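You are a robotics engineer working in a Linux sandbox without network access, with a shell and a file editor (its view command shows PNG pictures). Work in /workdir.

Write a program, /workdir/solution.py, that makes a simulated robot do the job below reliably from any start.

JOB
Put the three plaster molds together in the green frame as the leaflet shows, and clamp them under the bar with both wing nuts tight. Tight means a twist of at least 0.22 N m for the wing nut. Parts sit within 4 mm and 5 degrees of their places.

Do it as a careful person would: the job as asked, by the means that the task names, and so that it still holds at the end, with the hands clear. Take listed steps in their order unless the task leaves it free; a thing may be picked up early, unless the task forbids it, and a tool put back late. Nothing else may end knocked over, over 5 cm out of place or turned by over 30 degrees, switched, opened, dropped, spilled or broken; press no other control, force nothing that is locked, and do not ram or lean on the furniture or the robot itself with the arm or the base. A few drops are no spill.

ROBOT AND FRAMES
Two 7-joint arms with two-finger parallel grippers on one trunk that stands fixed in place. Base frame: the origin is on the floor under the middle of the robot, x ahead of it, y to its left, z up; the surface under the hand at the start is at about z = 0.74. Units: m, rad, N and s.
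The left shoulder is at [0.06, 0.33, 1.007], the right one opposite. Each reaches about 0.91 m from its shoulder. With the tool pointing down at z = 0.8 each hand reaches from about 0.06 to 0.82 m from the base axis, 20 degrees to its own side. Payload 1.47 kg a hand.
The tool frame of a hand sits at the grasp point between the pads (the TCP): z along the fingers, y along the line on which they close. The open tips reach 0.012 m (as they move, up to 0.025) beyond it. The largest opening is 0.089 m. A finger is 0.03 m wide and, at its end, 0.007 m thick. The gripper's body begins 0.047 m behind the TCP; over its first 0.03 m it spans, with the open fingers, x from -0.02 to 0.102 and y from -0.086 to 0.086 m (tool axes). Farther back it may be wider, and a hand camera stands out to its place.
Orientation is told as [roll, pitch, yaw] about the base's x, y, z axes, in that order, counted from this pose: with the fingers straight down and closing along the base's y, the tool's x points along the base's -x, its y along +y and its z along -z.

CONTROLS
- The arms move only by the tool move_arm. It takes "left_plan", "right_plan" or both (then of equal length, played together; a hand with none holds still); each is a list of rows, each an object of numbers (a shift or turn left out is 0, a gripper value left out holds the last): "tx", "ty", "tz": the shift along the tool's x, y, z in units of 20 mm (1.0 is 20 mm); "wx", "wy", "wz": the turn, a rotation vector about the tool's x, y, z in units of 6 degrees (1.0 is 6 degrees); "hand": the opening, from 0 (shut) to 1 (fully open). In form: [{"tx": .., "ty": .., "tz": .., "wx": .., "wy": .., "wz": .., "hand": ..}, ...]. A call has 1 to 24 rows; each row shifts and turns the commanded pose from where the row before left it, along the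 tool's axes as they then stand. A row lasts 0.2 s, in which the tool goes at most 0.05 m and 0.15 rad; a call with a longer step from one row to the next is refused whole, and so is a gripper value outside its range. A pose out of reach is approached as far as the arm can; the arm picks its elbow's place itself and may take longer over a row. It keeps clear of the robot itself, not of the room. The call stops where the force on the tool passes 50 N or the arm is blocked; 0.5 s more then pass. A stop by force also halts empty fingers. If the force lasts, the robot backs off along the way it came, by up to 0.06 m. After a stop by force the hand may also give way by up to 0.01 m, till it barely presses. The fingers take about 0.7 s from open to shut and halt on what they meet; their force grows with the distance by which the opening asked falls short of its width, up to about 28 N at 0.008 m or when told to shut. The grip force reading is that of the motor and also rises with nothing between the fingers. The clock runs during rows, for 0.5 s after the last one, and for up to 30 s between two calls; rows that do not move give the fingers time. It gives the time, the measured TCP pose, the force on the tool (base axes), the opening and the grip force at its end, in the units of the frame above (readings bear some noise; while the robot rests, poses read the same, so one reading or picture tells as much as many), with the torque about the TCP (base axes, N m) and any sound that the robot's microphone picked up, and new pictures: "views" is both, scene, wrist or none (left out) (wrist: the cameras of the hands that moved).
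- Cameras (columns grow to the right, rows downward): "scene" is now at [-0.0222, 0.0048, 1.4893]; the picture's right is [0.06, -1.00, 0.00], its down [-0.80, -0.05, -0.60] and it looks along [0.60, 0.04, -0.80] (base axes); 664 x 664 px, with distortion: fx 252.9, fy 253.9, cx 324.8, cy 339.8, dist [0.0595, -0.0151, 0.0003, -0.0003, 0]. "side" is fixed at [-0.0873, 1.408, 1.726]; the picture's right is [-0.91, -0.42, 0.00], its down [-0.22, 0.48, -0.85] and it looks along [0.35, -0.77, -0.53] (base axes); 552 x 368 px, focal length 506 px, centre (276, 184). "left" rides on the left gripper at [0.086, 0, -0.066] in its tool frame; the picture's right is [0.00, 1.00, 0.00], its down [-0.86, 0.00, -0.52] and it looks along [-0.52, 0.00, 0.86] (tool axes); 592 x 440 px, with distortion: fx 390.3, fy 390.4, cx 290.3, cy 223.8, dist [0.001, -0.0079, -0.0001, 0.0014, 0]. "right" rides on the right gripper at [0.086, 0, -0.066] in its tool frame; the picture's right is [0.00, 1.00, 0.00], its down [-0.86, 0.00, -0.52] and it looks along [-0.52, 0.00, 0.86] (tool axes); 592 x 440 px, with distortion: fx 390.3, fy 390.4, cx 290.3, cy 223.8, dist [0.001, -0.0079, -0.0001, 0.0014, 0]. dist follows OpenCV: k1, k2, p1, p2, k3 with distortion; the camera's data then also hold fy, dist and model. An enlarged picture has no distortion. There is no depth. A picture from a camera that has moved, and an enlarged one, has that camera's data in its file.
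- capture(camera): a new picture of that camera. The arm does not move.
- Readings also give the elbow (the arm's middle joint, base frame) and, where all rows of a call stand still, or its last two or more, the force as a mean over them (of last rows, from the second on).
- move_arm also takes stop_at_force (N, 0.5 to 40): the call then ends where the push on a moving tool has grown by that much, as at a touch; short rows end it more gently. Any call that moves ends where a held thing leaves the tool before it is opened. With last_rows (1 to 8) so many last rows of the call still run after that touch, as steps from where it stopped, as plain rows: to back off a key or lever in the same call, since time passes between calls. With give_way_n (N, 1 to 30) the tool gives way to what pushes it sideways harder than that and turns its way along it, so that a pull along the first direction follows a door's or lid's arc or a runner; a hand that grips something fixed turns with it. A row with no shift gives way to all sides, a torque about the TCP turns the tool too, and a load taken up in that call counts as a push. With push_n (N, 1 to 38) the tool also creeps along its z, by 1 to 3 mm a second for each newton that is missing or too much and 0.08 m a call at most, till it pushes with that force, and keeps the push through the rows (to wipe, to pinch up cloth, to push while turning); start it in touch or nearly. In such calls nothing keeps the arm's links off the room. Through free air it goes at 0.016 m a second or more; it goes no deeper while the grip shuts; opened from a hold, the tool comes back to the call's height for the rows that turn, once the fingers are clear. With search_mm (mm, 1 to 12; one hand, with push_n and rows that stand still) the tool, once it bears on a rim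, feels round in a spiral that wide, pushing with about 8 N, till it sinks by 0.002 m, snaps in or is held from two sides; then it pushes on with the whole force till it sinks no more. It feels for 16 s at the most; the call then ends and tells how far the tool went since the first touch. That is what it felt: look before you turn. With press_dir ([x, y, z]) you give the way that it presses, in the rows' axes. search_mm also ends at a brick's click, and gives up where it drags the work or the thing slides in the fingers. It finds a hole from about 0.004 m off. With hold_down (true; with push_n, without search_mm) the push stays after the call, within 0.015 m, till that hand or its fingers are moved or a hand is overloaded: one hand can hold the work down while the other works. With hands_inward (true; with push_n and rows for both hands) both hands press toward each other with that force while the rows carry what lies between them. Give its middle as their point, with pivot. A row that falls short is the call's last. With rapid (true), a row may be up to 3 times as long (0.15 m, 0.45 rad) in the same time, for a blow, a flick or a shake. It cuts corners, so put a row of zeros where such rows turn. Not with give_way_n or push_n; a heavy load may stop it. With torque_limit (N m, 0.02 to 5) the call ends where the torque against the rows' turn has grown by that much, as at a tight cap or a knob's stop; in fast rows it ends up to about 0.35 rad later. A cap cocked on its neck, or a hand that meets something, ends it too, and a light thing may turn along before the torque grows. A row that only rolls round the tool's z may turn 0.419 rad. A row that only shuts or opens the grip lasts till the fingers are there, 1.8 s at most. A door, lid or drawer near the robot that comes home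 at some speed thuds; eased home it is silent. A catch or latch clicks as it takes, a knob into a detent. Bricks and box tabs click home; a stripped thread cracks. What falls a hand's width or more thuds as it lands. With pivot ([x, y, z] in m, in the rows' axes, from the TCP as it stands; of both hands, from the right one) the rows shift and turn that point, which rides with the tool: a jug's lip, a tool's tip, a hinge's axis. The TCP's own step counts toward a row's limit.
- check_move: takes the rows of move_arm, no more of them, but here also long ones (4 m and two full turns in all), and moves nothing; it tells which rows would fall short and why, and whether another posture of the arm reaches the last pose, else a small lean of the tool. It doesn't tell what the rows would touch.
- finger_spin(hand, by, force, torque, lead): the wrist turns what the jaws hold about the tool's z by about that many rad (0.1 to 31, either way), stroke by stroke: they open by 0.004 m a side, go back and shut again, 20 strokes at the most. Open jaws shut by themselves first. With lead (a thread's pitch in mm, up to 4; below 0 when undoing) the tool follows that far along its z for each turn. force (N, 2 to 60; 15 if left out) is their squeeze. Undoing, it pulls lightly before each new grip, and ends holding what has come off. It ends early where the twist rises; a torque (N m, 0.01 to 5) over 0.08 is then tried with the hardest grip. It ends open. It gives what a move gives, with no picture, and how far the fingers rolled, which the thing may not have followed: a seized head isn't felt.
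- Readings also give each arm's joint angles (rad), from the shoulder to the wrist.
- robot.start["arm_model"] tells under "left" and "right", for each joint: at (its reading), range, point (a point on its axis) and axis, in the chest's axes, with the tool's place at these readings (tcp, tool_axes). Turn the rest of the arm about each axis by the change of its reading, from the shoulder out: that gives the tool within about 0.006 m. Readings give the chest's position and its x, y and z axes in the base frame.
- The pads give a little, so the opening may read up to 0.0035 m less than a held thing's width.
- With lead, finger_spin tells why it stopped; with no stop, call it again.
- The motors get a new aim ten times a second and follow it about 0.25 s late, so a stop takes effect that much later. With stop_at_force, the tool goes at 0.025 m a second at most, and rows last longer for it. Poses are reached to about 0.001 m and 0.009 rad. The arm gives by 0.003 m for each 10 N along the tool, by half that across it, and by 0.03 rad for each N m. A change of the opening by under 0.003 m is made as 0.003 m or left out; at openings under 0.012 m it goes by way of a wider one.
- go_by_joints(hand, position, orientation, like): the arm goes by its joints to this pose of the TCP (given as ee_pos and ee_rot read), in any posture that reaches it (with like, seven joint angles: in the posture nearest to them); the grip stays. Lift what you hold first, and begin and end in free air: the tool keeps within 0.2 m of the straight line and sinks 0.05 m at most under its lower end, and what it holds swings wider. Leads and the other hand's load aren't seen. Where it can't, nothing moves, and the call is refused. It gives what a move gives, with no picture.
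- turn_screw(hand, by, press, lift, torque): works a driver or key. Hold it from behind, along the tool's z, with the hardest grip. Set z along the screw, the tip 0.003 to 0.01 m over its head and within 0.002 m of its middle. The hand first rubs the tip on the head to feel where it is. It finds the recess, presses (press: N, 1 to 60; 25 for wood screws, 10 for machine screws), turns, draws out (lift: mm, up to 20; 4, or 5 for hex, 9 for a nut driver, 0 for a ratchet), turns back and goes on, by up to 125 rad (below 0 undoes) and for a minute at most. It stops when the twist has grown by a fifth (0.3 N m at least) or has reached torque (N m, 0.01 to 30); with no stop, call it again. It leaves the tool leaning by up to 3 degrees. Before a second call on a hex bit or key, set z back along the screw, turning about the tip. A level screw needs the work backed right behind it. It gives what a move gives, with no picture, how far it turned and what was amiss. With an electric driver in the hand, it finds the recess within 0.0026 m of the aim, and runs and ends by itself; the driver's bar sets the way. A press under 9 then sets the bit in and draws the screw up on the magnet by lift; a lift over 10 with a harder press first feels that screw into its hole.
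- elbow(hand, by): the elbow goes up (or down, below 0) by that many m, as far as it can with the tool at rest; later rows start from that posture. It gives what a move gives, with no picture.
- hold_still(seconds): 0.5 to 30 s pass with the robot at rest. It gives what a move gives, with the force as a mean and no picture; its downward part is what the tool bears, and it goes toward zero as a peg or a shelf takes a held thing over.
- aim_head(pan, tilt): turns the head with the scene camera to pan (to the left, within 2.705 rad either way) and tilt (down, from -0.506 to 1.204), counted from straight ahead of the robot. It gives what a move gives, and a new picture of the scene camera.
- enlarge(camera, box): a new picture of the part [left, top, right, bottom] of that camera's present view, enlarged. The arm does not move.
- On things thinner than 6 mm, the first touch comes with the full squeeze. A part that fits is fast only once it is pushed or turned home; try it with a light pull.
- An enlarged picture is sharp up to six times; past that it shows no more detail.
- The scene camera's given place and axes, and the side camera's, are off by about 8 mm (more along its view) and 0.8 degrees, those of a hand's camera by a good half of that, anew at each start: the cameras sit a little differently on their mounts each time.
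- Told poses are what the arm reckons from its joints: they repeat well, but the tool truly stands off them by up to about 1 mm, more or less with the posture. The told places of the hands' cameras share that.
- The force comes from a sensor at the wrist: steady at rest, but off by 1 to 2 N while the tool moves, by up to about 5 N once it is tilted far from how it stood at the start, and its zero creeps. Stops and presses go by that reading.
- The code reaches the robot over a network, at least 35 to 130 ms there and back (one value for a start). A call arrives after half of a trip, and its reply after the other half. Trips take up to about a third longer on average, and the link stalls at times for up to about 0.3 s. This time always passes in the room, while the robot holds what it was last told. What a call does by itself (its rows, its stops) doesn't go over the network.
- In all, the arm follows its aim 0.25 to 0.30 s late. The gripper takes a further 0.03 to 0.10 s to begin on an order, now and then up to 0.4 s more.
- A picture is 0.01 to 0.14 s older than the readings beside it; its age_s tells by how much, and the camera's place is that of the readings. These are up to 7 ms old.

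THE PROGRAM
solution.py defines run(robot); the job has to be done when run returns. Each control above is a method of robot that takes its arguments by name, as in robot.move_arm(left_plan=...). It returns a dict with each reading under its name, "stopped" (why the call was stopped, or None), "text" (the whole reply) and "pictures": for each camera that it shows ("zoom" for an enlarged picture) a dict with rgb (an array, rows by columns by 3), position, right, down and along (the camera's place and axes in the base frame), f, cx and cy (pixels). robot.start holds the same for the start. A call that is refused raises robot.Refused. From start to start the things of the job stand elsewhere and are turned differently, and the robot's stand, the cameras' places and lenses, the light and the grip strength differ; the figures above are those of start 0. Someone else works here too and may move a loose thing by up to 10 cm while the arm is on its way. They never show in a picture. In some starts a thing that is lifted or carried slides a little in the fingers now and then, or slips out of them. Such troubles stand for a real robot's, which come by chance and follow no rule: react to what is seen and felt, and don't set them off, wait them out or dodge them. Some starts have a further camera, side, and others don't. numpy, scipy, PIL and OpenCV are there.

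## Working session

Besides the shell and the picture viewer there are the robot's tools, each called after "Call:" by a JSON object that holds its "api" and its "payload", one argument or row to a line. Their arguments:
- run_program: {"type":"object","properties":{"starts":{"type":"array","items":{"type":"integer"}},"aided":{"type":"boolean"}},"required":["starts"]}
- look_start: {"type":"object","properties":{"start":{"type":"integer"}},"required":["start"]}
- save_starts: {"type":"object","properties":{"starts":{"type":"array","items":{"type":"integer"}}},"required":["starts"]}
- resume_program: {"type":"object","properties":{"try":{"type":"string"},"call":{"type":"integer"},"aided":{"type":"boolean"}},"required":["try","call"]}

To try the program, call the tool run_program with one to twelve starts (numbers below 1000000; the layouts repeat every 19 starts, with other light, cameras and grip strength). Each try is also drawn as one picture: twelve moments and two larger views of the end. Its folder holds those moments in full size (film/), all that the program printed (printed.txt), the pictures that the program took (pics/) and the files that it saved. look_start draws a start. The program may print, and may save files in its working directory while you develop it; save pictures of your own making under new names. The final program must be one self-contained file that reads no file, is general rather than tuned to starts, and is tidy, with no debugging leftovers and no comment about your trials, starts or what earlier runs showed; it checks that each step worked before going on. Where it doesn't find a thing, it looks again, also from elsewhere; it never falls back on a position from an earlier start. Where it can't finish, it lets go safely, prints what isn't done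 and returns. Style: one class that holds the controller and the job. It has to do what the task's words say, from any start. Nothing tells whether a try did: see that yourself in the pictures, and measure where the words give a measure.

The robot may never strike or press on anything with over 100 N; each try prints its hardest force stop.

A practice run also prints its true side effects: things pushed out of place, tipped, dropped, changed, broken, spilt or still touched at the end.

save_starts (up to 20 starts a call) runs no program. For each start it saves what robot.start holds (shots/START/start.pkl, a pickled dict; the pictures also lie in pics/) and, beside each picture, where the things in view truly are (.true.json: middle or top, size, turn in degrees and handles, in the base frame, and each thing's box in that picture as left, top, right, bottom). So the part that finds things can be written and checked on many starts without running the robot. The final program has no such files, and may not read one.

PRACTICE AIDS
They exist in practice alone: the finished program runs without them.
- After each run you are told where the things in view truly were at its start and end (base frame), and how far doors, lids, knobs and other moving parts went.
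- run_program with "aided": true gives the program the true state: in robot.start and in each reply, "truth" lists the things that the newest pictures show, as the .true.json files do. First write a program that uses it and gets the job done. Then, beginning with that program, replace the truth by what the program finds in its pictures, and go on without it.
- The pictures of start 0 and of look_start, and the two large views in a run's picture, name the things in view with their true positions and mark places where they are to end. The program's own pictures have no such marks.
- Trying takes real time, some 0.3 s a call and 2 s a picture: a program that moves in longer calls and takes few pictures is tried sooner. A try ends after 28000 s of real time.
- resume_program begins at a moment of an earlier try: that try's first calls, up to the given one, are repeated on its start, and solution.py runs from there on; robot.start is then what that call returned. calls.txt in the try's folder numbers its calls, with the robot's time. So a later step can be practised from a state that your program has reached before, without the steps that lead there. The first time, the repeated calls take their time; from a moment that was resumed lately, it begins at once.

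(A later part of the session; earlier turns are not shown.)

```bash
cd /workdir/dev && cat vis.py
```

```text
from geo import *
from parts import *
# ---------------------------------------------------------------- pictures

GAMMA = 2.2
MAP = np.stack(np.meshgrid(np.arange(0.12, 0.95, 0.003), np.arange(-0.75, 0.75, 0.003), 0.0), -1)[:, :, 0]


def finger_tip(width):
    """How far the finger tips reach beyond the TCP at an opening."""
    return np.sqrt(0.055 ** 2 - (width / 2 - 0.00894) ** 2) - 0.03004


def fingers_shape(width):
    """The fingers in the tool's frame, a little larger than life."""
    inner, tip = width / 2 / MM - 1, finger_tip(width) / MM + 1.5
    solids = [block(-16.5, 16.5, s * inner, s * (inner + 10), tip - 43, tip) for s in (-1, 1)]
    solids += [np.r_[rect(-11, 11, s * inner, s * (inner + 15), tip - 10),
                     rect(-11, 11, s * inner, s * (inner + 22), tip - 60)] for s in (-1, 1)]
    return shape(solids, [])


def tints_of(image):
    """Maps (0 to 255) of the things' colours, judged against the wood of board and table."""
    light = np.log(image + 4)
    red, yellow, lit = light[..., 0] - light[..., 1], light[..., 1] - light[..., 2], light[..., 1]
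    wood = (red > 0.05) & (red < 0.4) & (yellow > 0.12) & (lit > 3.7)
    usual = [np.median(m[wood]) for m in (red, yellow, lit)] if wood.mean() > 0.05 else (0.22, 0.26, 4.6)
    red, yellow, lit = red - usual[0], yellow - usual[1], lit - usual[2]
    cool = np.clip((-0.06 - yellow) / 0.08, 0, 1) * (lit > -0.6)
    pink = np.clip((red - 0.45 * yellow - 0.04) / 0.06, 0, 1)
    white = np.clip((-0.02 - yellow) / 0.04, 0, 1) * np.clip((lit - 0.1) / 0.2, 0, 1)
    maps = {"green": (red < -0.27) & (yellow > -0.35), "pink": cool * pink,
            "pale": np.maximum(cool, white) * (1 - pink) * (red > -0.3),
            "yellow": (yellow > 0.1) & (lit > 0.1) & (red < 0.25), "orange": (red > 0.3) & (yellow > 0.1)}
    return {name: (255 * m).astype(np.uint8) for name, m in maps.items()}


def make_view(picture, hand=None, tool=None, width=0.0):
    """A picture without distortion, with its camera's told pose."""
    rgb, f = picture["rgb"], picture["f"]
    lens = np.array([[f, 0, picture["cx"]], [0, f, picture["cy"]], [0, 0, 1]])
    if picture.get("dist") is not None:
        true = lens * [[1, 1, 1], [1, picture["fy"] / f, 1], [1, 1, 1]]
        rgb = cv2.undistort(np.ascontiguousarray(rgb), true, np.array(picture["dist"]), None, lens)
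    axes = Rotation.from_matrix(np.c_[picture["right"], picture["down"], picture["along"]])
    told = pose(axes.as_matrix(), picture["position"])
    fingers = [Record(body=fingers_shape(width), pose=tool)] if hand else []
    image = cv2.GaussianBlur(rgb.astype(np.float32) ** GAMMA, (0, 0), 0.8) ** (1 / GAMMA)
    return Record(image=image, tints=tints_of(image), f=f, centre=lens[:2, 2] - 0.5, hand=hand,
                  size=np.array(rgb.shape[1::-1]), told=told, pose=told, fingers=fingers)


def reduced(view, by):
    """The view with so many times fewer pixels each way."""
    image = cv2.resize(view.image, None, fx=1 / by, fy=1 / by, interpolation=cv2.INTER_AREA)
    return Record(**dict(vars(view), image=image, f=view.f / by, centre=(view.centre + 0.5) / by - 0.5,
                         size=view.size // by))


def project(view, points):
    """Pixels of points (base frame), and whether they are within the picture."""
    local = (points - view.pose[:3, 3]) @ view.pose[:3, :3]
    pixels = view.f * local[..., :2] / np.maximum(local[..., 2:], 0.01) + view.centre
    within = (pixels > 4) & (pixels < view.size - 5)
    return pixels, (local[..., 2] > 0.01) & within[..., 0] & within[..., 1]


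def in_sight(view, points, blockers):
    """Which points are in the picture and hidden neither by the fingers nor by the blockers."""
    seen, eye = project(view, points)[1], view.pose[:3, 3]
    blockers = view.fingers + [item for item in blockers if item.kind != "board"]
    middles = np.array([item.pose[:3, 3] - eye for item in blockers]).reshape(-1, 3)
    misses = (middles ** 2).sum(1)[:, None] - (middles @ unit(points - eye).T) ** 2
    for item, miss in zip(blockers, misses):
        near = seen & (miss < item.body.radius ** 2)
        if near.any():
            back = inverse(item.pose)
            seen[near] = ~hidden(item.body, moved(back, points[near]), moved(back, eye))
    return seen


def edges_in(view, item, scene):
    """A thing's visible edge points: in the base frame, as pixels, and their normals in the picture."""
    points, tangents = seen_edges(item.body, moved(inverse(item.pose), view.pose[:3, 3]))
    points, tangents = moved(item.pose, points), tangents @ item.pose[:3, :3].T
    keep = in_sight(view, points, but(scene, item))
    keep &= np.abs((tangents * unit(points - view.pose[:3, 3])).sum(1)) < 0.93
    points, tangents = points[keep], tangents[keep]
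    pixels = project(view, points)[0]
    run = unit(project(view, points + 0.1 * MM * tangents)[0] - pixels)
    return points, pixels, np.c_[-run[:, 1], run[:, 0]]


def sample(image, pixels):
    pixels = pixels.astype(np.float32)
    return cv2.remap(image, pixels[..., 0], pixels[..., 1], cv2.INTER_LINEAR, borderMode=cv2.BORDER_REPLICATE)


def edge_offsets(view, pixels, normals, reach):
    """For each point, how far along its normal the picture's likeliest edge lies, and its trust (0 to 1).
    With a long reach, the points first vote on a shift that they share."""
    steps = np.arange(-reach - 2, reach + 3)
    line = pixels[:, None] + steps[:, None] * normals[:, None]
    run = normals[:, None, ::-1] * (1, -1)
    profile = sum(sample(view.image, line + k * run) for k in (-1.5, 0, 1.5)) / 3
    contrast = np.linalg.norm(profile[:, 3:-1] - profile[:, 1:-3], axis=2) / 2
    light = profile ** GAMMA
    slope = np.linalg.norm(light[:, 2:] - light[:, :-2], axis=2)
    before, here, after = slope[:, :-2], slope[:, 1:-1], slope[:, 2:]
    offset = steps[2:-2] + 0.5 * (before - after) / np.minimum(before - 2 * here + after, -1e-6)
    trust = np.where((here > before) & (here >= after) & (contrast > 2.0), np.minimum(contrast / 8, 1), 0.0)
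    each, shared = np.arange(len(pixels)), 0.0
    if reach > 7:
        shifts = np.array([(u, v) for u in steps for v in steps if np.hypot(u, v) < reach])
        votes = cv2.GaussianBlur(trust * np.sqrt(contrast), (7, 1), 1.3)
        tally = votes[each, np.rint(shifts @ normals.T).astype(int) + reach].sum(1)
        shared = normals @ shifts[tally.argmax(), :, None]
    trust = trust / (1 + (3.5 * (offset - shared) / min(reach, 7)) ** 2)
    best = each, trust.argmax(1)
    return np.where(trust[best] > 0, offset[best], 0.0), trust[best]


# ---------------------------------------------------------------- fitting

def nudged(place, step):
    """A pose shifted, and turned about its own origin, by a step in the base's axes."""
    return pose(Rotation.from_rotvec(step[3:]).as_matrix() @ place[:3, :3], place[:3, 3] + step[:3])


def offset_of(place, guess):
    spin = Rotation.from_matrix(place[:3, :3] @ guess[:3, :3].T).as_rotvec()
    return np.r_[place[:3, 3] - guess[:3, 3], spin]


def stiffness(sigmas, axes=np.eye(3)):
    """The weight of a guess whose errors along and about the axes are given in mm and degrees."""
    both = np.kron(np.eye(2), axes)
    return both @ np.diag((np.array(sigmas) * np.repeat([MM, np.pi / 180], 3)) ** -2) @ both.T


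FLAT = stiffness([20, 20, 1, 0.1, 0.1, 5])
SLIDING = stiffness([30, 30, 0.01, 0.001, 0.001, 5])
RESTING = stiffness([4, 4, 2, 3, 3, 4])
SETTLED = stiffness([1, 1, 0.01, 0.01, 0.01, 1])


def adjust(views, loose, scene, reaches, sway=0.0, mounts=None):
    """Moves the loose things, given as (thing, stiffness), until their edges lie on those of the
    pictures. Each camera may sway by about so many mm; given mounts are calibrated too."""
    guesses, sways = [item.pose for item, _ in loose], [np.eye(4)] * len(views)
    hands, bases = list(mounts or ()), [view.pose for view in views]
    size = 6 * (len(loose) + len(views) + len(hands))
    for reach in reaches:
        normal, pull = np.zeros((size, size)), np.zeros(size)
        for v, view in enumerate(views):
            cameras = [len(loose) + v] + ([len(loose) + len(views) + hands.index(view.hand)] if hands else [])
            for k, (item, _) in enumerate(loose):
                edges = [edges_in(view, part, scene) for part in [item] + item.riders]
                points, pixels, normals = (np.vstack(column) for column in zip(*edges))
                if len(points) < 12:
                    continue
                offset, trust = edge_offsets(view, pixels, normals, reach)
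                weight = 0.3 * trust ** 2
                local = moved(inverse(view.pose), points)
                push = view.f / local[:, 2:] * np.c_[normals, -(normals * local[:, :2]).sum(1) / local[:, 2]]
                camera, push = -np.c_[push, np.cross(local, push)], push @ view.pose[:3, :3].T
                jacobian = np.c_[push, np.cross(points - item.pose[:3, 3], push), np.tile(camera, len(cameras))]
                at = np.add.outer(6 * np.array([k] + cameras), np.arange(6)).ravel()
                normal[np.ix_(at, at)] += jacobian.T @ (jacobian * weight[:, None])
                pull[at] += jacobian.T @ (weight * offset)
        priors = [(offset_of(item.pose, guess), stiff) for (item, stiff), guess in zip(loose, guesses)]
        priors += [(to_twist(s), stiffness(np.repeat([sway, sway / 8], 3) + 1e-4)) for s in sways]
        priors += [(to_twist(mounts[hand]), stiffness(np.repeat([7, 0.6], 3))) for hand in hands]
        for k, (offset, stiff) in enumerate(priors):
            normal[6 * k:6 * k + 6, 6 * k:6 * k + 6] += stiff
            pull[6 * k:6 * k + 6] -= stiff @ offset
        steps = iter(np.linalg.solve(normal, pull).reshape(-1, 6))
        for item, _ in loose:
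            set_pose(item, nudged(item.pose, next(steps)))
        sways = [s @ from_twist(next(steps)) for s in sways]
        for hand in hands:
            mounts[hand] = mounts[hand] @ from_twist(next(steps))
        for view, base, s in zip(views, bases, sways):
            view.pose = (view.told @ mounts[view.hand] if hands else base) @ s


def fit_at_height(views, item, scene, z, below):
    """Heights are known better than they are seen: a thing that seems to be near z is fitted there."""
    if -below < item.pose[2, 3] - z < 0.004:
        item.pose = shift(z=z - item.pose[2, 3]) @ item.pose
        adjust(views, [(item, SLIDING)], scene, (7, 5, 4, 3))


def settle(views, item, scene):
    """Levels a resting thing that seems nearly level, and sets it on the floor that it is near."""
    upwards = item.pose[2, :3]
    if np.abs(item.body.corners @ (upwards - np.rint(upwards))).max() < 1.7 * MM:
        item.pose = item.pose @ pose(Rotation.align_vectors([upwards], [np.rint(upwards)])[0].as_matrix())
    gaps = FLOORS - lowest(item.body, item.pose)
    fit_at_height(views, item, scene, item.pose[2, 3] + gaps[np.abs(gaps).argmin()], 0.003)


def rate(views, item, scene):
    """How well the pictures bear a thing out: the shares of its edges and of its colour that
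    they show, and the length of edge (m) that is in sight."""
    hits, colours, tint = [np.zeros(0)], [np.zeros(0)], KINDS[item.kind].tint
    for view in views:
        points, pixels, normals = edges_in(view, item, scene)
        if len(points) >= 12:
            slack = max(0.8, 0.6 * MM * view.f / np.linalg.norm(item.pose[:3, 3] - view.pose[:3, 3]))
            offset, trust = edge_offsets(view, pixels, normals, min(7, int(3 * slack) + 2))
            hits.append(np.minimum(3 * trust, 1) * np.exp(-0.5 * (offset / slack) ** 2))
            inward = pixels + 3 * unit(pixels.mean(0) - pixels)
            colours.append(sample(view.tints[tint], inward[None])[0] / 255 if tint else np.ones(1))
    hits, colours = np.concatenate(hits), np.concatenate(colours)
    return Record(edges=hits.sum() / (len(hits) + 1), colour=colours.sum() / (len(colours) + 1),
                  length=len(hits) * item.body.step)


# ---------------------------------------------------------------- searching

def outline_mask(view, items):
    mask = np.zeros(view.size[::-1], np.uint8)
    for item in items:
        for solid in item.body.solids:
            hull = cv2.convexHull(project(view, moved(item.pose, solid))[0].clip(-2000, 3000).astype(np.int32))
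            cv2.fillConvexPoly(mask, hull, 1)
            cv2.polylines(mask, [hull], True, 1, 30 if item.body.radius > 0.3 else 6)
    return mask


def colour_map(views, tint, height, scene):
    """Over MAP at that height: the share of the views that show a colour clear of the scene's things."""
    total = 0.0
    for view in views:
        clear = 1 - outline_mask(view, view.fingers + [item for item in scene if item.kind != "board"])
        layers = cv2.merge([clear * view.tints[tint], 255 * clear])
        pixels, inside = project(view, MAP + height * UP)
        total = total + sample(layers, pixels) * inside[..., None] / 255
    return total[..., 0] / (total[..., 1] + 0.3)


def edge_fields(view, middle, scale, half):
    """Around a pixel, rescaled: for each of 8 directions, how near (0 to 100) an edge runs that way."""
    warp = np.c_[scale * np.eye(2), half - scale * middle]
    image = cv2.GaussianBlur(view.image, (0, 0), 0.6 / scale) if scale < 0.6 else view.image
    patch = cv2.warpAffine(image, warp, (2 * half, 2 * half), borderMode=cv2.BORDER_REPLICATE)
    dx, dy = cv2.Sobel(patch, cv2.CV_32F, 1, 0), cv2.Sobel(patch, cv2.CV_32F, 0, 1)
    gain = 4 * max(1.0, scale)
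    edges = cv2.Canny((gain * dx).astype(np.int16), (gain * dy).astype(np.int16), 60, 120, L2gradient=True)
    way = np.arctan2(2 * (dx * dy).sum(2), (dx * dx - dy * dy).sum(2)) * 4 / np.pi
    gaps = [cv2.distanceTransform(((edges == 0) | (np.abs((way - k + 4) % 8 - 4) > 0.9)).astype(np.uint8),
                                  cv2.DIST_L2, 3) for k in range(8)]
    return (100 / (1 + np.minimum(gaps, 99) ** 2 / 5)).astype(np.uint8)


def search(views, kind, spot, rotations, span, floors, scene):
    """For each rotation the best place of a thing near a spot, by its edges: (score, pose), best first."""
    body = KINDS[kind].body
    grain = 0.3 * MM + body.radius / 65
    steps = np.arange(-span, span + grain, 1.5 * grain)
    shifts = np.stack(np.meshgrid(steps, steps, np.array(floors) - floors[0]), -1).reshape(-1, 3)
    trials = [thing(kind, set_on(body, rotation, *spot[:2], floors[0])) for rotation in rotations]
    scores, centre = np.zeros((len(trials), len(shifts))), trials[0].pose[:3, 3]
    for view in views:
        middle = project(view, centre)[0]
        scale = moved(inverse(view.pose), centre)[2] / view.f / grain
        slides = np.rint(scale * (project(view, centre + shifts)[0] - middle)).astype(int)
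        wide, half = np.abs(slides).max(), int(1.4 * body.radius / grain)
        windows = sliding_window_view(edge_fields(view, middle, scale, half + wide), (2 * wide + 1,) * 2, (1, 2))
        for k, trial in enumerate(trials):
            _, pixels, normals = edges_in(view, trial, scene)
            at = np.rint(scale * (pixels - middle) + half).astype(int).clip(0, 2 * half - 1)
            way = np.rint(np.arctan2(normals[:, 1], normals[:, 0]) * 8 / np.pi).astype(int) % 8
            total = windows[way[::2], at[::2, 1], at[::2, 0]].sum(0, dtype=np.uint16)
            scores[k] += total[slides[:, 1] + wide, slides[:, 0] + wide] / 50 - 0.4 * len(at)
    found = [(row.max() * body.step, shift(*shifts[row.argmax()]) @ t.pose) for row, t in zip(scores, trials)]
    return sorted(found, key=lambda option: -option[0])


def attitudes(kind, stage):
    """The rotations to try: first upright, then on the other faces, then leaning on something."""
    known = KINDS[kind]
    leans = [turn("z", -a) @ turn("x", 16) @ turn("z", a) for a in range(0, 360 // len(known.spins), 45)]
    rests = (known.rests[:known.usual], known.rests[known.usual:],
             [lean @ rest for lean in leans for rest in known.rests[:known.usual]],
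             [turn("xy", (a, b)) for a in range(0, 360, 30) for b in (-60, -30, 0, 30, 60)])[stage]
    step = np.degrees(4 * MM / known.body.radius + 0.04) * (1 + (stage > 2))
    return [turn("z", yaw) @ rest for rest in rests
            for yaw in np.arange(0, 360 / len(known.spins) if abs(rest[2, 2]) > 0.999 else 360, step)]


def alike(kind, a, b, distance, degrees):
    """Whether two poses of a thing look the same, within so much."""
    return any((np.array(apart(a @ spin, b)) < (distance, degrees)).all() for spin in KINDS[kind].spins)


def refined(views, kind, place, scene, stiff=stiffness([10, 10, 6, 8, 8, 8])):
    """A thing fitted to the pictures from a rough pose, with its rating."""
    item = thing(kind, place)
    adjust(views, [(item, stiff)], scene, (9, 7, 6, 4, 3, 3))
    item.rating = rate(views, item, scene)
    return item


def is_convincing(item, least):
    return item.rating.edges > least and item.rating.colour > 0.35 and item.rating.length > 6 * item.body.radius


def merit(item):
    return (item.rating.edges - 0.3) * item.rating.length


def right_way_round(views, item, scene):
    """A half turned end for end has nearly the same edges: the best of its four ways."""
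    flips = [turn(axis, 180) for axis in "xyz"] if item.kind == "half" else []
    return max([item] + [refined(views, "half", item.pose @ flip, scene) for flip in flips], key=merit)


def recognise(views, kinds, spot, scene, span=0.03, stages=3):
    """The thing near a spot that the pictures bear out best, or None if they don't show the spot."""
    views = [view for view in views if in_sight(view, spot[None], scene)[0]]
    views = sorted(views, key=lambda view: np.linalg.norm(project(view, spot)[0] - view.centre + (0, 40)))[:5]
    floors = np.arange(TABLE, BOARD + MM, 0.006) + max(0.0, spot[2] - 0.79)
    found = []
    for stage in range(stages if views else 0):
        for kind in kinds:
            starts = []
            for _, place in search(views[:3], kind, spot, attitudes(kind, stage), span, floors, scene):
                if len(starts) < 3 and not any(alike(kind, place, other, 1.0, 25) for other in starts):
                    starts.append(place)
            found += [refined(views, kind, place, scene) for place in starts]
        if max(found, key=merit).rating.edges > 0.68:
            break
    return right_way_round(views, max(found, key=merit), scene) if found else None


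def strongest(votes, blur, tried):
    """The place and strength of the strongest patch in a colour map, away from the spots tried."""
    votes = cv2.GaussianBlur(votes, (0, 0), blur / 0.003)
    for spot in tried:
        votes[np.linalg.norm(MAP[..., :2] - spot[:2], axis=2) < 0.035] = 0.0
    at = np.unravel_index(votes.argmax(), votes.shape)
    return MAP[at], votes[at]


def lacking(scene, kinds):
    return [kind for kind in kinds if sum(item.kind == kind for item in scene) < KINDS[kind].count]


def find_parts(views, scene, allowed):
    """Adds to the scene the lacking small parts that the pictures show on the allowed part of MAP."""
    groups = ((("collar",), 0.765, 0.013, 0.35), (("foot", "half"), 0.775, 0.013, 0.35),
              (("nut",), 0.76, 0.008, 0.15))
    for least, on_others in ((0.62, False), (0.48, False), (0.55, True)):
        for kinds, height, blur, faint in groups:
            tried, tint = [], KINDS[kinds[0]].tint
            while lacking(scene, kinds) and len(tried) < 4:
                known = [item for item in scene if not on_others or KINDS[item.kind].tint == tint]
                votes = colour_map(views, tint, height, known) * allowed
                spot, strength = strongest(votes, blur, tried)
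                if strength < faint:
                    break
                item = recognise(views, lacking(scene, kinds), spot + height * UP, scene)
                if item and is_convincing(item, least) and is_vacant(item, scene):
                    settle(views, item, scene)
                    scene.append(item)
                else:
                    tried.append(spot)


def is_vacant(item, scene):
    """Whether no known thing lies where a new one is thought to be."""
    core = moved(item.pose, 0.6 * item.body.corners)
    return not any(apart(item.pose, other.pose)[0] < 0.015
                   or (clearance(other.body, moved(inverse(other.pose), core)) < 0).mean() > 0.2
                   for other in scene if other.kind != "board")


def find_large(views, kind, spot, yaws, span, scene, floor=BOARD):
    """A large thing that stands upright near a spot, turned by one of the yaws."""
    views = [view for view in views if in_sight(view, spot[None], [])[0]]
    views.sort(key=lambda view: np.linalg.norm(project(view, spot)[0] - view.centre))
    rotations = [turn("z", yaw) for yaw in yaws]
    for part in (1, 0.4, 0.2):
        place = search(views[:4], kind, spot, rotations, part * span, [floor], scene)[0][1]
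        spot = place[:3, 3]
    return thing(kind, place)


def patch_of(views, tint, scene):
    """The cells of MAP in the strongest large patch of a colour; None if there is none."""
    votes = colour_map(views, tint, 0.765, scene)
    spot, strength = strongest(votes, 0.03, [])
    patches = cv2.connectedComponents((cv2.GaussianBlur(votes, (0, 0), 3) > 0.35).astype(np.uint8))[1]
    near = (np.linalg.norm(MAP - spot, axis=2) < 0.03) & (patches > 0)
    return MAP[patches == np.bincount(patches[near]).argmax()] if strength > 0.2 and near.any() else None


def find_by_colour(views, kind, scene):
    """The frame or the bar, from the patch of its colour; None if there is none."""
    cells = patch_of(views, KINDS[kind].tint, scene)
    if cells is None:
        return None
    axis = np.linalg.svd(cells - cells.mean(0), full_matrices=False)[2][0]
    yaw = np.degrees(np.arctan2(axis[1], axis[0])) % 180 - 180
    return find_large(views, kind, cells.mean(0) + 0.765 * UP, yaw + np.arange(-8, 9, 2), 0.06, scene)


def find_setting(views, overview, mounts):
    """Calibrates the hands' cameras, and gives frame, board, leaflet and bar; nothing without the frame."""
    frame = find_by_colour(views, "frame", [])
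    if frame is None:
        return []
    yaws = heading(frame.pose) + np.arange(-30, 31, 2)
    leaflet = find_large([overview], "leaflet", moved(frame.pose, np.array([0, 0.19, 0])), yaws, 0.12, [], TABLE)
    bar = find_by_colour(views, "bar", [frame, leaflet])
    scene = [frame, leaflet] + [bar] * (bar is not None)
    adjust(views, [(item, FLAT) for item in but(scene, leaflet)], scene, (20, 16, 12, 10, 7, 5, 4), 0.5, mounts)
    boards = [find_large(some, "board", frame.pose[:3, 3], yaws[10:-10], 0.15, scene, TABLE)
              for some in ([overview], views)]
    for item in boards + [leaflet]:
        adjust(views, [(item, SLIDING)], scene, (24, 24, 16, 16, 10, 7, 5))
    return [frame, max(boards, key=lambda board: rate(views, board, scene).edges)] + scene[1:]


def find_rag(views):
    """The orange rag as an obstacle, in a list that is empty if there is none."""
    cells = patch_of(views, "orange", [])
    if cells is None:
        return []
    middle = cells.mean(0)
    solid = np.r_[cells - middle, 0.7 * (cells - middle) + 0.08 * UP] / MM
    return [Record(body=shape([solid[ConvexHull(solid).vertices]], []), pose=shift(*middle + TABLE * UP))]


def on_table(board):
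    """The part of MAP that isn't beyond the table's front edge, which the board lies close to."""
    return moved(inverse(board.pose), MAP)[..., 1] > -0.2


def follow_thing(view, item, scene, stiff, nudges=()):
    """Fits a thing anew to a close view, from its pose and, if need be, from the nudged ones; gives
    its rating."""
    fits = []
    for guess in [item.pose] + [nudge @ item.pose for nudge in nudges]:
        for by in (1, 3):
            fit = thing(item.kind, guess)
            if by > 1:
                adjust([reduced(view, by)], [(fit, stiff)], but(scene, item), (12, 9, 6, 4))
            adjust([view], [(fit, stiff)], but(scene, item), (10, 8, 6, 5, 4, 3))
            fit.rating = rate([view], fit, but(scene, item))
            fits.append(fit)
        if max(fits, key=merit).rating.edges > 0.65:
            break
    best = max(fits, key=merit)
    item.pose = best.pose
    return best.rating


def follow_frame(views, frame, scene):
    """Fits the frame and its riders anew; gives the share of their edges that the views bear out,
    or 1 if they hardly show them."""
    adjust(views, [(frame, stiffness([3, 3, 0.01, 0.001, 0.001, 0.5]))], scene, (12, 9, 7, 5, 4, 3))
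    ratings = [rate(views, item, scene) for item in [frame] + frame.riders]
    length = sum(rating.length for rating in ratings)
    LOG("  frame", round(length, 2), round(sum(rating.edges * rating.length for rating in ratings) / (length + 1e-6), 2), show(frame))  #DBG
    return sum(rating.edges * rating.length for rating in ratings) / length if length > 0.4 else 1.0
```

```bash
cd /workdir/dev && sed -n 276,296p job.py; cat dbg.py build.py lg; ls ../runs | tail -20; ./lg ../runs/015_start2 | head -150
```

```text
    def goal_in(self, kind, slot):
        """Where a part belongs: in a mold, that goes by how the mold's other parts sit in the pocket."""
        offsets = [np.zeros(6)]
        if kind in ("half", "collar"):
            offsets = [offset_of(item.pose, self.frame.pose @ place @ spin)
                       for other, places in STEPS.values() for place in places if place[0, 3] == slot[0, 3]
                       for item in self.frame.riders for spin in KINDS[other].spins
                       if item.kind == other and apart(item.pose, self.frame.pose @ place @ spin)[1] < 90
                       and self.sits_in(item, place)] or offsets
        return nudged(self.frame.pose @ slot, np.mean(offsets, axis=0) * (1, 1, 0, 0, 0, 1))

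    # ------------------------------------------------------------ choosing

    def prospects(self, item):
        """The site around a part, and the holds that can take it there."""
        site, grasps = self.site(item), GRASPS[item.kind] + (pinches(item) if item.kind == "nut" else [])
        return site, holds_at(site, self.chains, item.pose, by_either_hand(grasps))

    def choose(self, kind, places):
        """The best next move towards filling one of the slots; None if there is none."""
        spins = [turn("z", a) for a in range(0, 360, 90)] if kind == "nut" else KINDS[kind].spins
_log = open("log.txt", "w")
_n = [0]
def LOG(*a): print(*a, file=_log, flush=True)
def show(t, rated=True):
    r = getattr(t, "rating", None) if rated else None
    return "%s %s yaw %.1f tilt %.1f" % (t.kind, (t.pose[:3, 3] * 1000).round(1).tolist(), heading(t.pose), np.degrees(np.arccos(np.clip(t.pose[2, 2], -1, 1)))) + (" R%.2f/%.2f/%.2f" % (r.edges, r.colour, r.length) if r else "")
def SAVE(view, scene):
    import pickle
    _n[0] += 1
    im = np.clip(view.image, 0, 255).astype(np.uint8).copy()
    for t in scene:
        for u in edges_in(view, t, scene)[1]:
            cv2.circle(im, (int(u[0] * 16), int(u[1] * 16)), 12, (255, 0, 0), -1, cv2.LINE_AA, 4)
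    cv2.imwrite("g%03d.jpg" % _n[0], im[..., ::-1], [1, 88])
    pickle.dump((view.told, view.pose, view.fingers[0].pose, [(t.kind, t.pose) for t in scene]), open("g%03d.pkl" % _n[0], "wb"))
    LOG("  saved g%03d" % _n[0])
def STATE(m):
    LOG("END t", m.reply["t"])
    LOG("STATE", repr(({h: x.round(6).tolist() for h, x in m.mounts.items()}, [(t.kind, t.pose.round(6).tolist()) for t in m.scene])))
np.set_printoptions(suppress=True, linewidth=200)
import sys,re
final='final' in sys.argv
extra=[a for a in sys.argv[1:] if a.endswith('.py')]
out=[]
for f in ['geo.py','parts.py','vis.py','kin.py','plan.py','job.py']+([] if final else ['dbg.py'])+extra:
    t=open('/workdir/dev/'+f).read()
    t=re.sub(r'^from (geo|kin|vis|parts|plan|job) import \*\n','',t,flags=re.M)
    if final: t=re.sub(r'^.*#DBG\n','',t,flags=re.M)
    out.append(t.strip('\n'))
open('/workdir/solution.py','w').write('\n\n\n'.join(out)+'\n')
#!/bin/bash
# short form of a run's log
grep -v "^  frame\|^STATE\|^  revise\|^  regrip\|^  twist" $1/log.txt | awk '/glance/{l=$0; next} /saved/{print "  " $2, substr(l,10,140); next} {print substr($0,1,170)}'
011_start21
011_start22
011_start23
011_start24
011_start25
011_start26
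011_start28
011_start29
012_start30
012_start31
012_start32
012_start33
012_start34
012_start35
012_start36
012_start37
013_start1
014_start1
015_start2
015_start3
SURVEY t 16.8
mounts {'left': array([ 1.9, -1. , -3.5,  0.9,  1.8,  3.7]), 'right': array([  1.2,  -1.2,   0. ,  -0.4, -10.5,   0.6])}
    frame [460.4, 49.8, 752.0] yaw -90.0 tilt 0.0
    board [400.6, 51.2, 752.0] yaw -90.0 tilt 0.0
    leaflet [650.4, 72.8, 741.0] yaw -106.2 tilt 0.0
    bar [340.2, 50.0, 761.0] yaw -90.0 tilt 0.0
    collar [506.7, -360.3, 760.8] yaw 160.4 tilt 10.8 R0.75/0.92/2.37
    collar [348.2, -282.4, 764.0] yaw 65.0 tilt 0.0 R0.81/0.94/2.05
    collar [391.5, -367.3, 752.0] yaw 90.3 tilt 0.0 R0.77/0.91/1.50
    half [265.4, 243.3, 785.0] yaw -67.9 tilt 0.0 R0.80/0.98/3.19
    foot [591.2, 358.1, 757.3] yaw 177.5 tilt 14.6 R0.73/0.99/4.09
    foot [400.4, 385.8, 763.0] yaw 90.1 tilt 0.0 R0.70/1.00/3.27
    foot [283.1, 354.7, 763.0] yaw 68.8 tilt 0.0 R0.78/1.00/3.10
    half [389.4, 285.8, 785.0] yaw 108.2 tilt 0.0 R0.78/0.99/2.44
    half [300.0, -190.4, 785.0] yaw 89.7 tilt 0.0 R0.73/0.94/2.38
    half [411.9, -190.9, 785.0] yaw 102.1 tilt 0.0 R0.79/0.92/2.35
    half [497.6, -181.4, 785.0] yaw -174.7 tilt 0.0 R0.74/0.94/2.73
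    half [476.4, 285.8, 785.0] yaw 14.3 tilt 0.0 R0.78/0.87/3.00
    nut [277.3, 3.1, 759.1] yaw 47.1 tilt 119.5 R0.66/0.92/1.26
    nut [233.9, -103.2, 759.1] yaw -39.7 tilt 128.2 R0.51/0.67/1.20
MOVE foot [400.4, 385.8, 763.0] yaw 90.1 tilt 0.0 left final 1.7 w 0.052  lean 0 0 to [0.46  0.05  0.773] t 76.3
  g001  foot [400.2, 384.9, 763.0] yaw 90.0 tilt 0.0 e0.96 c1.00 l0.79 moved [-0.2 -0.9 -0.  -0.   0.  -0.1] dz 0.4
  depths [-7.0, -7.0, -7.0]
  width 0.0521 0.052 [-0.1 -0.  -0.5]
  g002 held foot [458.7, 50.1, 788.0] yaw 89.7 tilt 0.3 e0.91 c0.99 l0.65 moved [-0.8  0.   0.  -0.   0.5  0. ] dz 1.0
  poised [ 0.4  0.2  0.7  0.1 -0.4  0.2]
  stop stopped in row 8 (left hand): force [0.1 0.2 0.9] [-0.03  0.05  0.  ]
  height [ 0.4 -0.1  0.4 -0.   0.3 -0.3]
  g003  foot [460.9, 49.4, 773.0] yaw 89.7 tilt 0.0 e0.95 c1.00 l0.74 moved [ 0.8 -0.2 -0.4  0.  -0.3 -0.1] dz 0.4
  misfit [1.  0.  0.3]
MOVE foot [591.2, 358.1, 757.3] yaw 177.5 tilt 14.6 left final 3.3 w 0.052  lean 15 0 to [0.46  0.138 0.773] t 140.0
  g004  foot [590.6, 357.1, 757.4] yaw 177.5 tilt 14.6 e0.93 c1.00 l0.79 moved [-0.6 -1.   0.1  0.1 -0.  -0.1] dz 0.6
  depths [-3.5, -4.0, -4.5]
  width 0.0521 0.052 [ 0.1 -0.1 -0.6]
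  g005 held foot [460.4, 137.3, 834.9] yaw -90.1 tilt 0.2 e0.92 c1.00 l0.71 moved [0.1 0.1 0.  0.  0.2 0.1] dz 1.1
  g006 held foot [459.9, 137.5, 784.7] yaw -90.2 tilt 0.1 e0.95 c1.00 l0.71 moved [-0.2 -0.3  0.  -0.  -0.  -0.1] dz 1.4
  poised [-0.3 -0.  -0.  -0.  -0.1 -0.2]
  stop stopped in row 8 (left hand): force [0.7 0.1 0.6] [-0.01  0.14  0.  ]
  height [ 0.  -0.3  0.2 -0.  -0.   0.4]
  g007  foot [460.5, 137.5, 773.0] yaw -89.6 tilt 0.0 e0.94 c1.00 l0.79 moved [ 0.4  0.3 -0.2  0.   0.  -0.1] dz 0.5
  misfit [0.5 0.  0.3]
MOVE foot [283.1, 354.7, 763.0] yaw 68.8 tilt 0.0 left final 5.1 w 0.052  lean 0 0 to [ 0.461 -0.038  0.773] t 174.9
  g008  foot [283.3, 353.1, 763.0] yaw 68.9 tilt 0.0 e0.94 c1.00 l0.79 moved [ 0.2 -1.6 -0.  -0.  -0.   0.1] dz 0.5
  depths [-7.0, -7.0, -7.0]
  width 0.0521 0.052 [ 0.1  0.1 -0.3]
  g009 held foot [461.3, -38.2, 834.4] yaw -89.7 tilt 0.7 e0.91 c1.00 l0.71 moved [ 0.6 -0.2  0.  -0.3  0.4 -0.1] dz 1.2
  aside [0.445 0.37  0.763]
  g010 held foot [446.4, 368.9, 788.1] yaw 139.8 tilt 0.4 e0.93 c0.99 l0.74 moved [ 0.2 -1.   0.   0.4 -0.1 -0.2] dz 1.0
  stop stopped in row 11 (left hand): force [ 0.8 -0.2  0. ] [ 0.08  0.06 -0.01]
  down at [ 1.5 -0.5  0. ]
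  g011  foot [446.7, 369.5, 763.0] yaw 139.9 tilt 0.0 e0.95 c0.99 l0.79 moved [ 0.2  0.  -0.  -0.3  0.2  0.1] dz 0.9
  misfit [406.7  10.   49.6]
MOVE foot [446.7, 369.5, 763.0] yaw 139.9 tilt 0.0 left final 3.3 w 0.052  lean 0 0 to [ 0.467 -0.037  0.773] t 215.6
  g012  foot [445.9, 369.7, 763.0] yaw 139.9 tilt 0.0 e0.94 c1.00 l0.79 moved [-0.8  0.2 -0.  -0.   0.   0. ] dz 0.1
  depths [-7.0, -7.0, -7.0]
  width 0.0521 0.052 [-0.4 -0.2  0. ]
  g013 held foot [469.2, -36.7, 841.3] yaw -89.8 tilt 0.5 e0.92 c0.98 l0.51 moved [ 1.4 -0.8  0.  -0.1 -0.8 -0.2] dz 0.9
  aside [0.445 0.37  0.763]
  g014 held foot [445.3, 369.1, 788.0] yaw -40.3 tilt 0.2 e0.94 c0.98 l0.51 moved [-0.1 -0.5  0.   0.   0.1 -0.1] dz 1.0
  stop stopped in row 11 (left hand): force [ 0.4 -0.1  0.6] [ 0.07  0.06 -0.01]
  down at [ 0.4 -0.6  0.2]
  g015  foot [444.9, 368.7, 763.0] yaw -40.0 tilt 0.0 e0.95 c0.97 l0.79 moved [-0.5 -0.6 -0.2  0.1  0.2  0.3] dz 0.4
  misfit [406.5  10.   50. ]
MOVE foot [444.9, 368.7, 763.0] yaw -40.0 tilt 0.0 left final 3.2 w 0.052  lean 15 15 to [ 0.461 -0.037  0.773] t 257.3
  g016  foot [443.5, 368.6, 763.0] yaw -40.0 tilt 0.0 e0.94 c1.00 l0.79 moved [-1.4 -0.2 -0.  -0.   0.  -0. ] dz 0.2
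  depths [-10.0, -10.0, -10.0]
  width 0.0521 0.052 [-0.2  0.2  0.1]
  g017 held foot [459.9, -36.9, 789.0] yaw -90.0 tilt 0.5 e0.84 c1.00 l0.69 moved [-0.1  0.1  0.   0.   0.5 -0.1] dz 0.9
  poised [-0.4 -0.1  0.4 -0.3  0.4 -0.3]
  stop stopped in row 8 (left hand): force [ 0.5 -0.2  1. ] [0.02 0.11 0.02]
  height [-0.5 -0.9  5.   0.3 -0.  -0.2]
  stop stopped in row 7 (left hand): force [0.7 0.1 1. ] [ 0.08  0.16 -0.02]
  height [-0.2 -0.6  5.  -0.1  0.2  0.3]
  g018 held foot [460.7, -35.4, 784.9] yaw -89.5 tilt 0.2 e0.84 c1.00 l0.69 moved [-0.4  0.1  0.  -0.   0.1 -0.1] dz 0.9
  poised [-0.3 -0.4 -0.3 -0.2  0.1 -0.2]
  stop stopped in row 7 (left hand): force [0.3 0.  0.3] [0.01 0.09 0.  ]
  height [ 0.8 -0.5  4.9  0.3  0.1 -0.2]
  stop stopped in row 6 (left hand): force [0.8 0.  1.2] [ 0.07  0.2  -0.03]
  height [ 0.1 -0.1  5.  -0.1  0.3  0.3]
  g019 held foot [462.0, -34.9, 784.8] yaw -89.4 tilt 0.2 e0.84 c1.00 l0.69 moved [ 0.1 -0.2  0.   0.  -0.1  0.1] dz 0.8
  poised [-0.4 -0.2  0.1 -0.2  0.  -0.1]
  stop stopped in row 7 (left hand): force [ 0.2 -0.2  0.5] [ 0.03  0.07 -0.01]
  height [ 0.7 -1.2  5.   0.3  0.  -0.1]
  stop stopped in row 6 (left hand): force [0.3 0.3 1.5] [ 0.07  0.16 -0.03]
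  height [ 0.  -0.8  5.2  0.   0.  -0.2]
  g020 held foot [461.3, -35.7, 784.9] yaw -90.1 tilt 0.2 e0.84 c1.00 l0.70 moved [ 0.3  0.1  0.   0.   0.2 -0. ] dz 0.7
  poised [-0.4  0.3 -0.2  0.  -0.3  0.2]
  stop stopped in row 7 (left hand): force [ 0.3  0.  -0.2] [ 0.    0.05 -0.01]
  height [-0.3  0.9  5.   0.1  0.2  0. ]
  stop stopped in row 6 (left hand): force [0.  0.6 1.4] [ 0.03  0.15 -0.02]
  height [-0.2  0.7  5.  -0.1  0.2  0. ]
  g021 held foot [461.9, -33.8, 785.0] yaw -89.9 tilt 0.3 e0.85 c1.00 l0.70 moved [ 0.   0.1  0.  -0.1  0.2 -0.1] dz 0.8
  poised [-0.4  0.1 -0.3 -0.1 -0.2 -0.1]
  stop stopped in row 7 (left hand): force [0.5 0.  1. ] [0.   0.07 0.  ]
  height [ 1.6  0.3  4.9 -0.   0.2 -0.1]
  stop stopped in row 6 (left hand): force [ 0.4 -0.3  0.4] [0.02 0.07 0.01]
  height [ 1.6  0.2  5.1  0.1 -0.1 -0.1]
  g022 held foot [463.2, -34.5, 784.9] yaw -89.6 tilt 0.2 e0.85 c1.00 l0.70 moved [ 0.1 -0.1  0.   0.   0.   0.2] dz 0.7
  poised [-0.2  0.4 -0.3 -0.4 -0.2  0.2]
  stop stopped in row 7 (left hand): force [ 0.3 -0.2  0.4] [0.02 0.09 0.  ]
  height [-0.9  0.4  5.  -0.1  0.2  0.1]
  stop stopped in row 7 (left hand): force [ 0.4 -0.3  0.5] [0.06 0.09 0.02]
  height [-0.9  0.2  4.8  0.4  0.2  0.2]
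  aside [0.445 0.37  0.763]
  g023 held foot [445.7, 368.3, 786.9] yaw -0.2 tilt 0.2 e0.82 c0.99 l0.70 moved [-0.1 -0.9  0.  -0.   0.3  0.1] dz 0.3
  stop stopped in row 11 (left hand): force [0.7 0.  0.7] [ 0.03  0.15 -0.05]
  down at [ 1.  -0.7 -0. ]
  g024  foot [446.0, 369.7, 763.0] yaw -0.4 tilt 0.0 e0.90 c1.00 l0.79 moved [-0.1  0.4  0.   0.1  0.1 -0.2] dz 0.1
  misfit [409.2  10.   89.5]
MOVE foot [446.0, 369.7, 763.0] yaw -0.4 tilt 0.0 left final 3.4 w 0.052  lean 0 0 to [ 0.461 -0.039  0.773] t 337.3
  g025  foot [446.7, 370.1, 763.0] yaw -0.3 tilt 0.0 e0.90 c1.00 l0.79 moved [ 0.8  0.4  0.   0.  -0.   0.1] dz 0.9
  depths [-7.0, -7.0, -7.0]
  width 0.0521 0.052 [-0.3  0.3 -0.8]
  g026 held foot [462.1, -40.1, 835.1] yaw -89.6 tilt 0.7 e0.91 c0.99 l0.74 moved [ 1.1 -1.1  0.  -0.1 -0.3  0. ] dz 1.0
  g027 held foot [461.6, -37.5, 785.2] yaw -90.1 tilt 0.3 e0.93 c1.00 l0.74 moved [ 0.1 -0.   0.  -0.2 -0.1  0.1] dz 0.8
  poised [ 0.  -0.1  0.1  0.2 -0.3  0.1]
  stop stopped in row 7 (left hand): force [ 0.3 -0.3  0.3] [ 0.09  0.1  -0.03]
  height [0.6 0.  4.8 0.2 0.3 0.2]
  stop stopped in row 8 (left hand): force [ 0.7 -0.3  1.2] [0.02 0.07 0.02]
  height [-0.9 -1.7  0.  -0.2 -0.2 -0.3]
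  g028  foot [460.9, -39.0, 773.0] yaw -90.9 tilt 0.0 e0.92 c1.00 l0.79 moved [-0.   0.1  0.   0.2  0.2  0. ] dz 0.4
  misfit [1.2 0.  0.2]
MOVE half [497.6, -181.4, 785.0] yaw -174.7 tilt 0.0 right final 0.8 w 0.052  lean 0 0 to [0.482 0.049 0.812] t 377.2
  g029  half [496.9, -180.7, 785.0] yaw -174.8 tilt 0.0 e0.89 c0.73 l0.59 moved [-0.7  0.7 -0.  -0.   0.  -0.2] dz 1.5
  depths [-27.0, -27.0, -29.0]
  width 0.0521 0.052 [ 0.  -0.4 -0.5]
  g030 held half [487.3, 49.2, 826.2] yaw -87.9 tilt 0.2 e0.98 c0.99 l0.37 moved [ 1.8 -0.2  0.   0.1 -0.1  2.5] dz 1.6
  g031 held half [486.7, 46.8, 824.7] yaw -89.4 tilt 0.4 e0.93 c0.99 l0.37 moved [-0.  -0.1  0.  -0.2 -0.1  0.2] dz 1.4
  poised [ 0.4  0.2  0.1  0.1 -0.1 -0.2]
  stop stopped in row 7 (right hand): force [ 0.3  0.3 -0.7] [0.05 0.02 0.02]
  height [ 0.5  0.5  4.8  0.  -0.3  0.3]
  off 4.7 0.36
  height [-0.2  2.1  0.2 -0.   0.2  0.3]
  off 5.1 0.52
  g032  half [481.5, 49.3, 812.0] yaw -92.0 tilt 0.0 e0.82 c1.00 l0.61 moved [-1.   0.4 -0.2  0.  -0.2 -2.6] dz 1.9
  misfit [1.5 0.  2. ]
MOVE half [476.4, 283.0, 785.0] yaw 14.5 tilt 0.0 left final 0.7 w 0.052  lean 0 0 to [0.481 0.138 0.812] t 423.5
  off 2.7 0.37
  off 2.1 0.56
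  g033  half [475.9, 284.7, 785.0] yaw 14.3 tilt 0.0 e0.90 c0.99 l0.61 moved [-0.5  1.6 -0.  -0.  -0.  -0.1] dz 1.1
  depths [-27.0, -27.0, -27.0]
  width 0.0 0.052 [-0.1 -0.3  0.1]
LOOK FOR [0.476 0.285 0.785] [] t 452.6
  forget half [476.7, 280.7, 785.0] yaw 14.8 tilt 0.0 R0.78/0.87/3.00
  found half [489.6, 354.3, 785.0] yaw 14.7 tilt 0.0 R0.77/0.93/1.88
MOVE half [411.0, -190.3, 785.0] yaw 101.8 tilt 0.0 left final 0.9 w 0.052  lean 0 0 to [ 0.482 -0.04   0.812] t 471.2
  g034  half [411.8, -191.4, 785.0] yaw 102.0 tilt 0.0 e0.91 c0.98 l0.62 moved [ 0.8 -1.2 -0.   0.   0.   0.2] dz 0.9
  depths [-29.0, -29.0, -29.0]
  width 0.0521 0.052 [ 0.1 -0.3 -0.7]
  g035 held half [485.3, -39.4, 826.3] yaw -91.8 tilt 0.3 e0.96 c0.77 l0.21 moved [ 0.5  0.1 -0.   0.1  0.3 -1.2] dz 1.2
```

```bash
cd /workdir/runs/015_start2 && grep -n "frame\|saved\|MOVE\|aside" log.txt | cut -c1-110 | sed -n 1,110p
```

```text
3:    frame [460.4, 49.8, 752.0] yaw -90.0 tilt 0.0
21:MOVE foot [400.4, 385.8, 763.0] yaw 90.1 tilt 0.0 left final 1.7 w 0.052  lean 0 0 to [0.46  0.05  0.773] t
22:  frame 0.0 0.0 frame [460.4, 49.8, 752.0] yaw -90.0 tilt 0.0
24:  saved g001
27:  frame 1.65 0.6 frame [459.8, 49.7, 752.0] yaw -90.0 tilt 0.0
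29:  saved g002
33:  frame 2.98 0.59 frame [460.1, 49.9, 752.0] yaw -90.0 tilt 0.0
35:  saved g003
37:MOVE foot [591.2, 358.1, 757.3] yaw 177.5 tilt 14.6 left final 3.3 w 0.052  lean 15 0 to [0.46  0.138 0.773
38:  frame 0.0 0.0 frame [460.1, 49.9, 752.0] yaw -90.0 tilt 0.0
40:  saved g004
43:  frame 2.33 0.61 frame [460.1, 49.2, 752.0] yaw -90.0 tilt 0.0
45:  saved g005
46:  frame 1.4 0.71 frame [460.1, 49.4, 752.0] yaw -90.0 tilt 0.0
48:  saved g006
52:  frame 2.74 0.66 frame [460.5, 49.9, 752.0] yaw -90.0 tilt 0.0
54:  saved g007
56:MOVE foot [283.1, 354.7, 763.0] yaw 68.8 tilt 0.0 left final 5.1 w 0.052  lean 0 0 to [ 0.461 -0.038  0.773
57:  frame 0.06 0.36 frame [470.5, 49.9, 752.0] yaw -90.1 tilt 0.0
59:  saved g008
62:  frame 2.03 0.28 frame [466.9, 51.4, 752.0] yaw -89.7 tilt 0.0
64:  saved g009
65:  aside [0.445 0.37  0.763]
66:  frame 0.0 0.0 frame [466.9, 51.4, 752.0] yaw -89.7 tilt 0.0
68:  saved g010
71:  frame 0.0 0.0 frame [466.9, 51.4, 752.0] yaw -89.7 tilt 0.0
73:  saved g011
75:MOVE foot [446.7, 369.5, 763.0] yaw 139.9 tilt 0.0 left final 3.3 w 0.052  lean 0 0 to [ 0.467 -0.037  0.77
76:  frame 0.82 0.75 frame [460.9, 48.7, 752.0] yaw -89.8 tilt 0.0
78:  saved g012
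81:  frame 2.55 0.54 frame [461.1, 50.5, 752.0] yaw -90.0 tilt 0.0
83:  saved g013
84:  aside [0.445 0.37  0.763]
85:  frame 0.0 0.0 frame [461.1, 50.5, 752.0] yaw -90.0 tilt 0.0
87:  saved g014
90:  frame 0.0 0.0 frame [461.1, 50.5, 752.0] yaw -90.0 tilt 0.0
92:  saved g015
94:MOVE foot [444.9, 368.7, 763.0] yaw -40.0 tilt 0.0 left final 3.2 w 0.052  lean 15 15 to [ 0.461 -0.037  0.
95:  frame 1.52 0.6 frame [459.8, 49.0, 752.0] yaw -90.0 tilt 0.0
97:  saved g016
100:  frame 1.42 0.5 frame [460.0, 51.8, 752.0] yaw -89.9 tilt 0.0
102:  saved g017
108:  frame 1.34 0.54 frame [459.8, 51.9, 752.0] yaw -89.9 tilt 0.0
110:  saved g018
116:  frame 1.34 0.53 frame [459.9, 51.6, 752.0] yaw -89.9 tilt 0.0
118:  saved g019
124:  frame 1.34 0.53 frame [459.9, 51.8, 752.0] yaw -89.9 tilt 0.0
126:  saved g020
132:  frame 1.36 0.55 frame [460.2, 51.9, 752.0] yaw -89.9 tilt 0.0
134:  saved g021
140:  frame 1.34 0.57 frame [460.1, 51.6, 752.0] yaw -89.8 tilt 0.0
142:  saved g022
148:  aside [0.445 0.37  0.763]
149:  frame 0.06 0.21 frame [460.1, 56.3, 752.0] yaw -89.9 tilt 0.0
151:  saved g023
154:  frame 1.06 0.63 frame [460.5, 48.8, 752.0] yaw -89.9 tilt 0.0
156:  saved g024
158:MOVE foot [446.0, 369.7, 763.0] yaw -0.4 tilt 0.0 left final 3.4 w 0.052  lean 0 0 to [ 0.461 -0.039  0.77
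159:  frame 0.0 0.0 frame [460.5, 48.8, 752.0] yaw -89.9 tilt 0.0
161:  saved g025
164:  frame 2.21 0.47 frame [461.6, 50.4, 752.0] yaw -90.2 tilt 0.0
166:  saved g026
167:  frame 1.39 0.45 frame [462.7, 50.5, 752.0] yaw -90.6 tilt 0.0
169:  saved g027
175:  frame 2.73 0.59 frame [461.7, 50.2, 752.0] yaw -90.8 tilt 0.0
177:  saved g028
179:MOVE half [497.6, -181.4, 785.0] yaw -174.7 tilt 0.0 right final 0.8 w 0.052  lean 0 0 to [0.482 0.049 0.8
180:  frame 2.11 0.56 frame [460.2, 52.3, 752.0] yaw -90.4 tilt 0.0
182:  saved g029
185:  frame 2.71 0.63 frame [460.0, 50.4, 752.0] yaw -90.1 tilt 0.0
187:  saved g030
188:  frame 2.63 0.63 frame [460.0, 50.5, 752.0] yaw -90.0 tilt 0.0
190:  saved g031
197:  frame 3.86 0.68 frame [460.0, 50.8, 752.0] yaw -90.0 tilt 0.0
199:  saved g032
201:MOVE half [476.4, 283.0, 785.0] yaw 14.5 tilt 0.0 left final 0.7 w 0.052  lean 0 0 to [0.481 0.138 0.812] 
204:  frame 1.46 0.75 frame [460.0, 49.2, 752.0] yaw -90.0 tilt 0.0
206:  saved g033
210:  frame 6.5 0.62 frame [460.4, 49.2, 752.0] yaw -89.9 tilt 0.0
218:MOVE half [411.0, -190.3, 785.0] yaw 101.8 tilt 0.0 left final 0.9 w 0.052  lean 0 0 to [ 0.482 -0.04   0.
219:  frame 1.65 0.51 frame [460.6, 50.7, 752.0] yaw -90.1 tilt 0.0
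221:  saved g034
224:  frame 1.51 0.6 frame [460.2, 51.2, 752.0] yaw -89.9 tilt 0.0
226:  saved g035
232:  frame 2.64 0.61 frame [460.6, 50.8, 752.0] yaw -90.0 tilt 0.0
234:  saved g036
236:MOVE half [489.6, 354.3, 785.0] yaw 14.7 tilt 0.0 left final 0.9 w 0.052  lean 0 0 to [0.482 0.138 0.812] 
237:  frame 0.65 0.72 frame [459.6, 49.6, 752.0] yaw -90.1 tilt 0.0
239:  saved g037
242:  frame 1.73 0.65 frame [460.5, 49.9, 752.0] yaw -89.8 tilt 0.0
244:  saved g038
245:  frame 1.77 0.7 frame [460.6, 50.0, 752.0] yaw -89.9 tilt 0.0
247:  saved g039
253:  frame 1.9 0.7 frame [460.6, 50.0, 752.0] yaw -89.8 tilt 0.0
255:  saved g040
261:  frame 1.93 0.71 frame [460.9, 50.1, 752.0] yaw -89.8 tilt 0.0
263:  saved g041
269:  frame 1.91 0.7 frame [460.9, 50.1, 752.0] yaw -89.8 tilt 0.0
271:  saved g042
277:  frame 1.89 0.72 frame [460.6, 50.1, 752.0] yaw -89.9 tilt 0.0
279:  saved g043
285:  frame 1.89 0.72 frame [460.7, 50.1, 752.0] yaw -89.9 tilt 0.0
287:  saved g044
293:  aside [0.485 0.295 0.785]
294:  frame 0.0 0.0 frame [460.7, 50.1, 752.0] yaw -89.9 tilt 0.0
296:  saved g045
299:  frame 1.84 0.75 frame [460.3, 49.3, 752.0] yaw -89.9 tilt 0.0
301:  saved g046
303:MOVE half [480.0, 47.4, 812.0] yaw -92.5 tilt 0.0 right final 0.3 w 0.052  lean 0 0 to [0.481 0.048 0.812]
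304:  frame 4.2 0.66 frame [460.3, 50.7, 752.0] yaw -89.9 tilt 0.0
```

```bash
cd /workdir/runs/015_start2 && python3 -c "
from PIL import Image
ims=[Image.open('g%03d.jpg'%i) for i in (9,13,17,19,22,27)]
W,H=ims[0].size
m=Image.new('RGB',(3*W,2*H))
for k,i in enumerate(ims): m.paste(i,((k%3)*W,(k//3)*H))
m.save('/tmp/m.png')"
```

```text
(no output)
```

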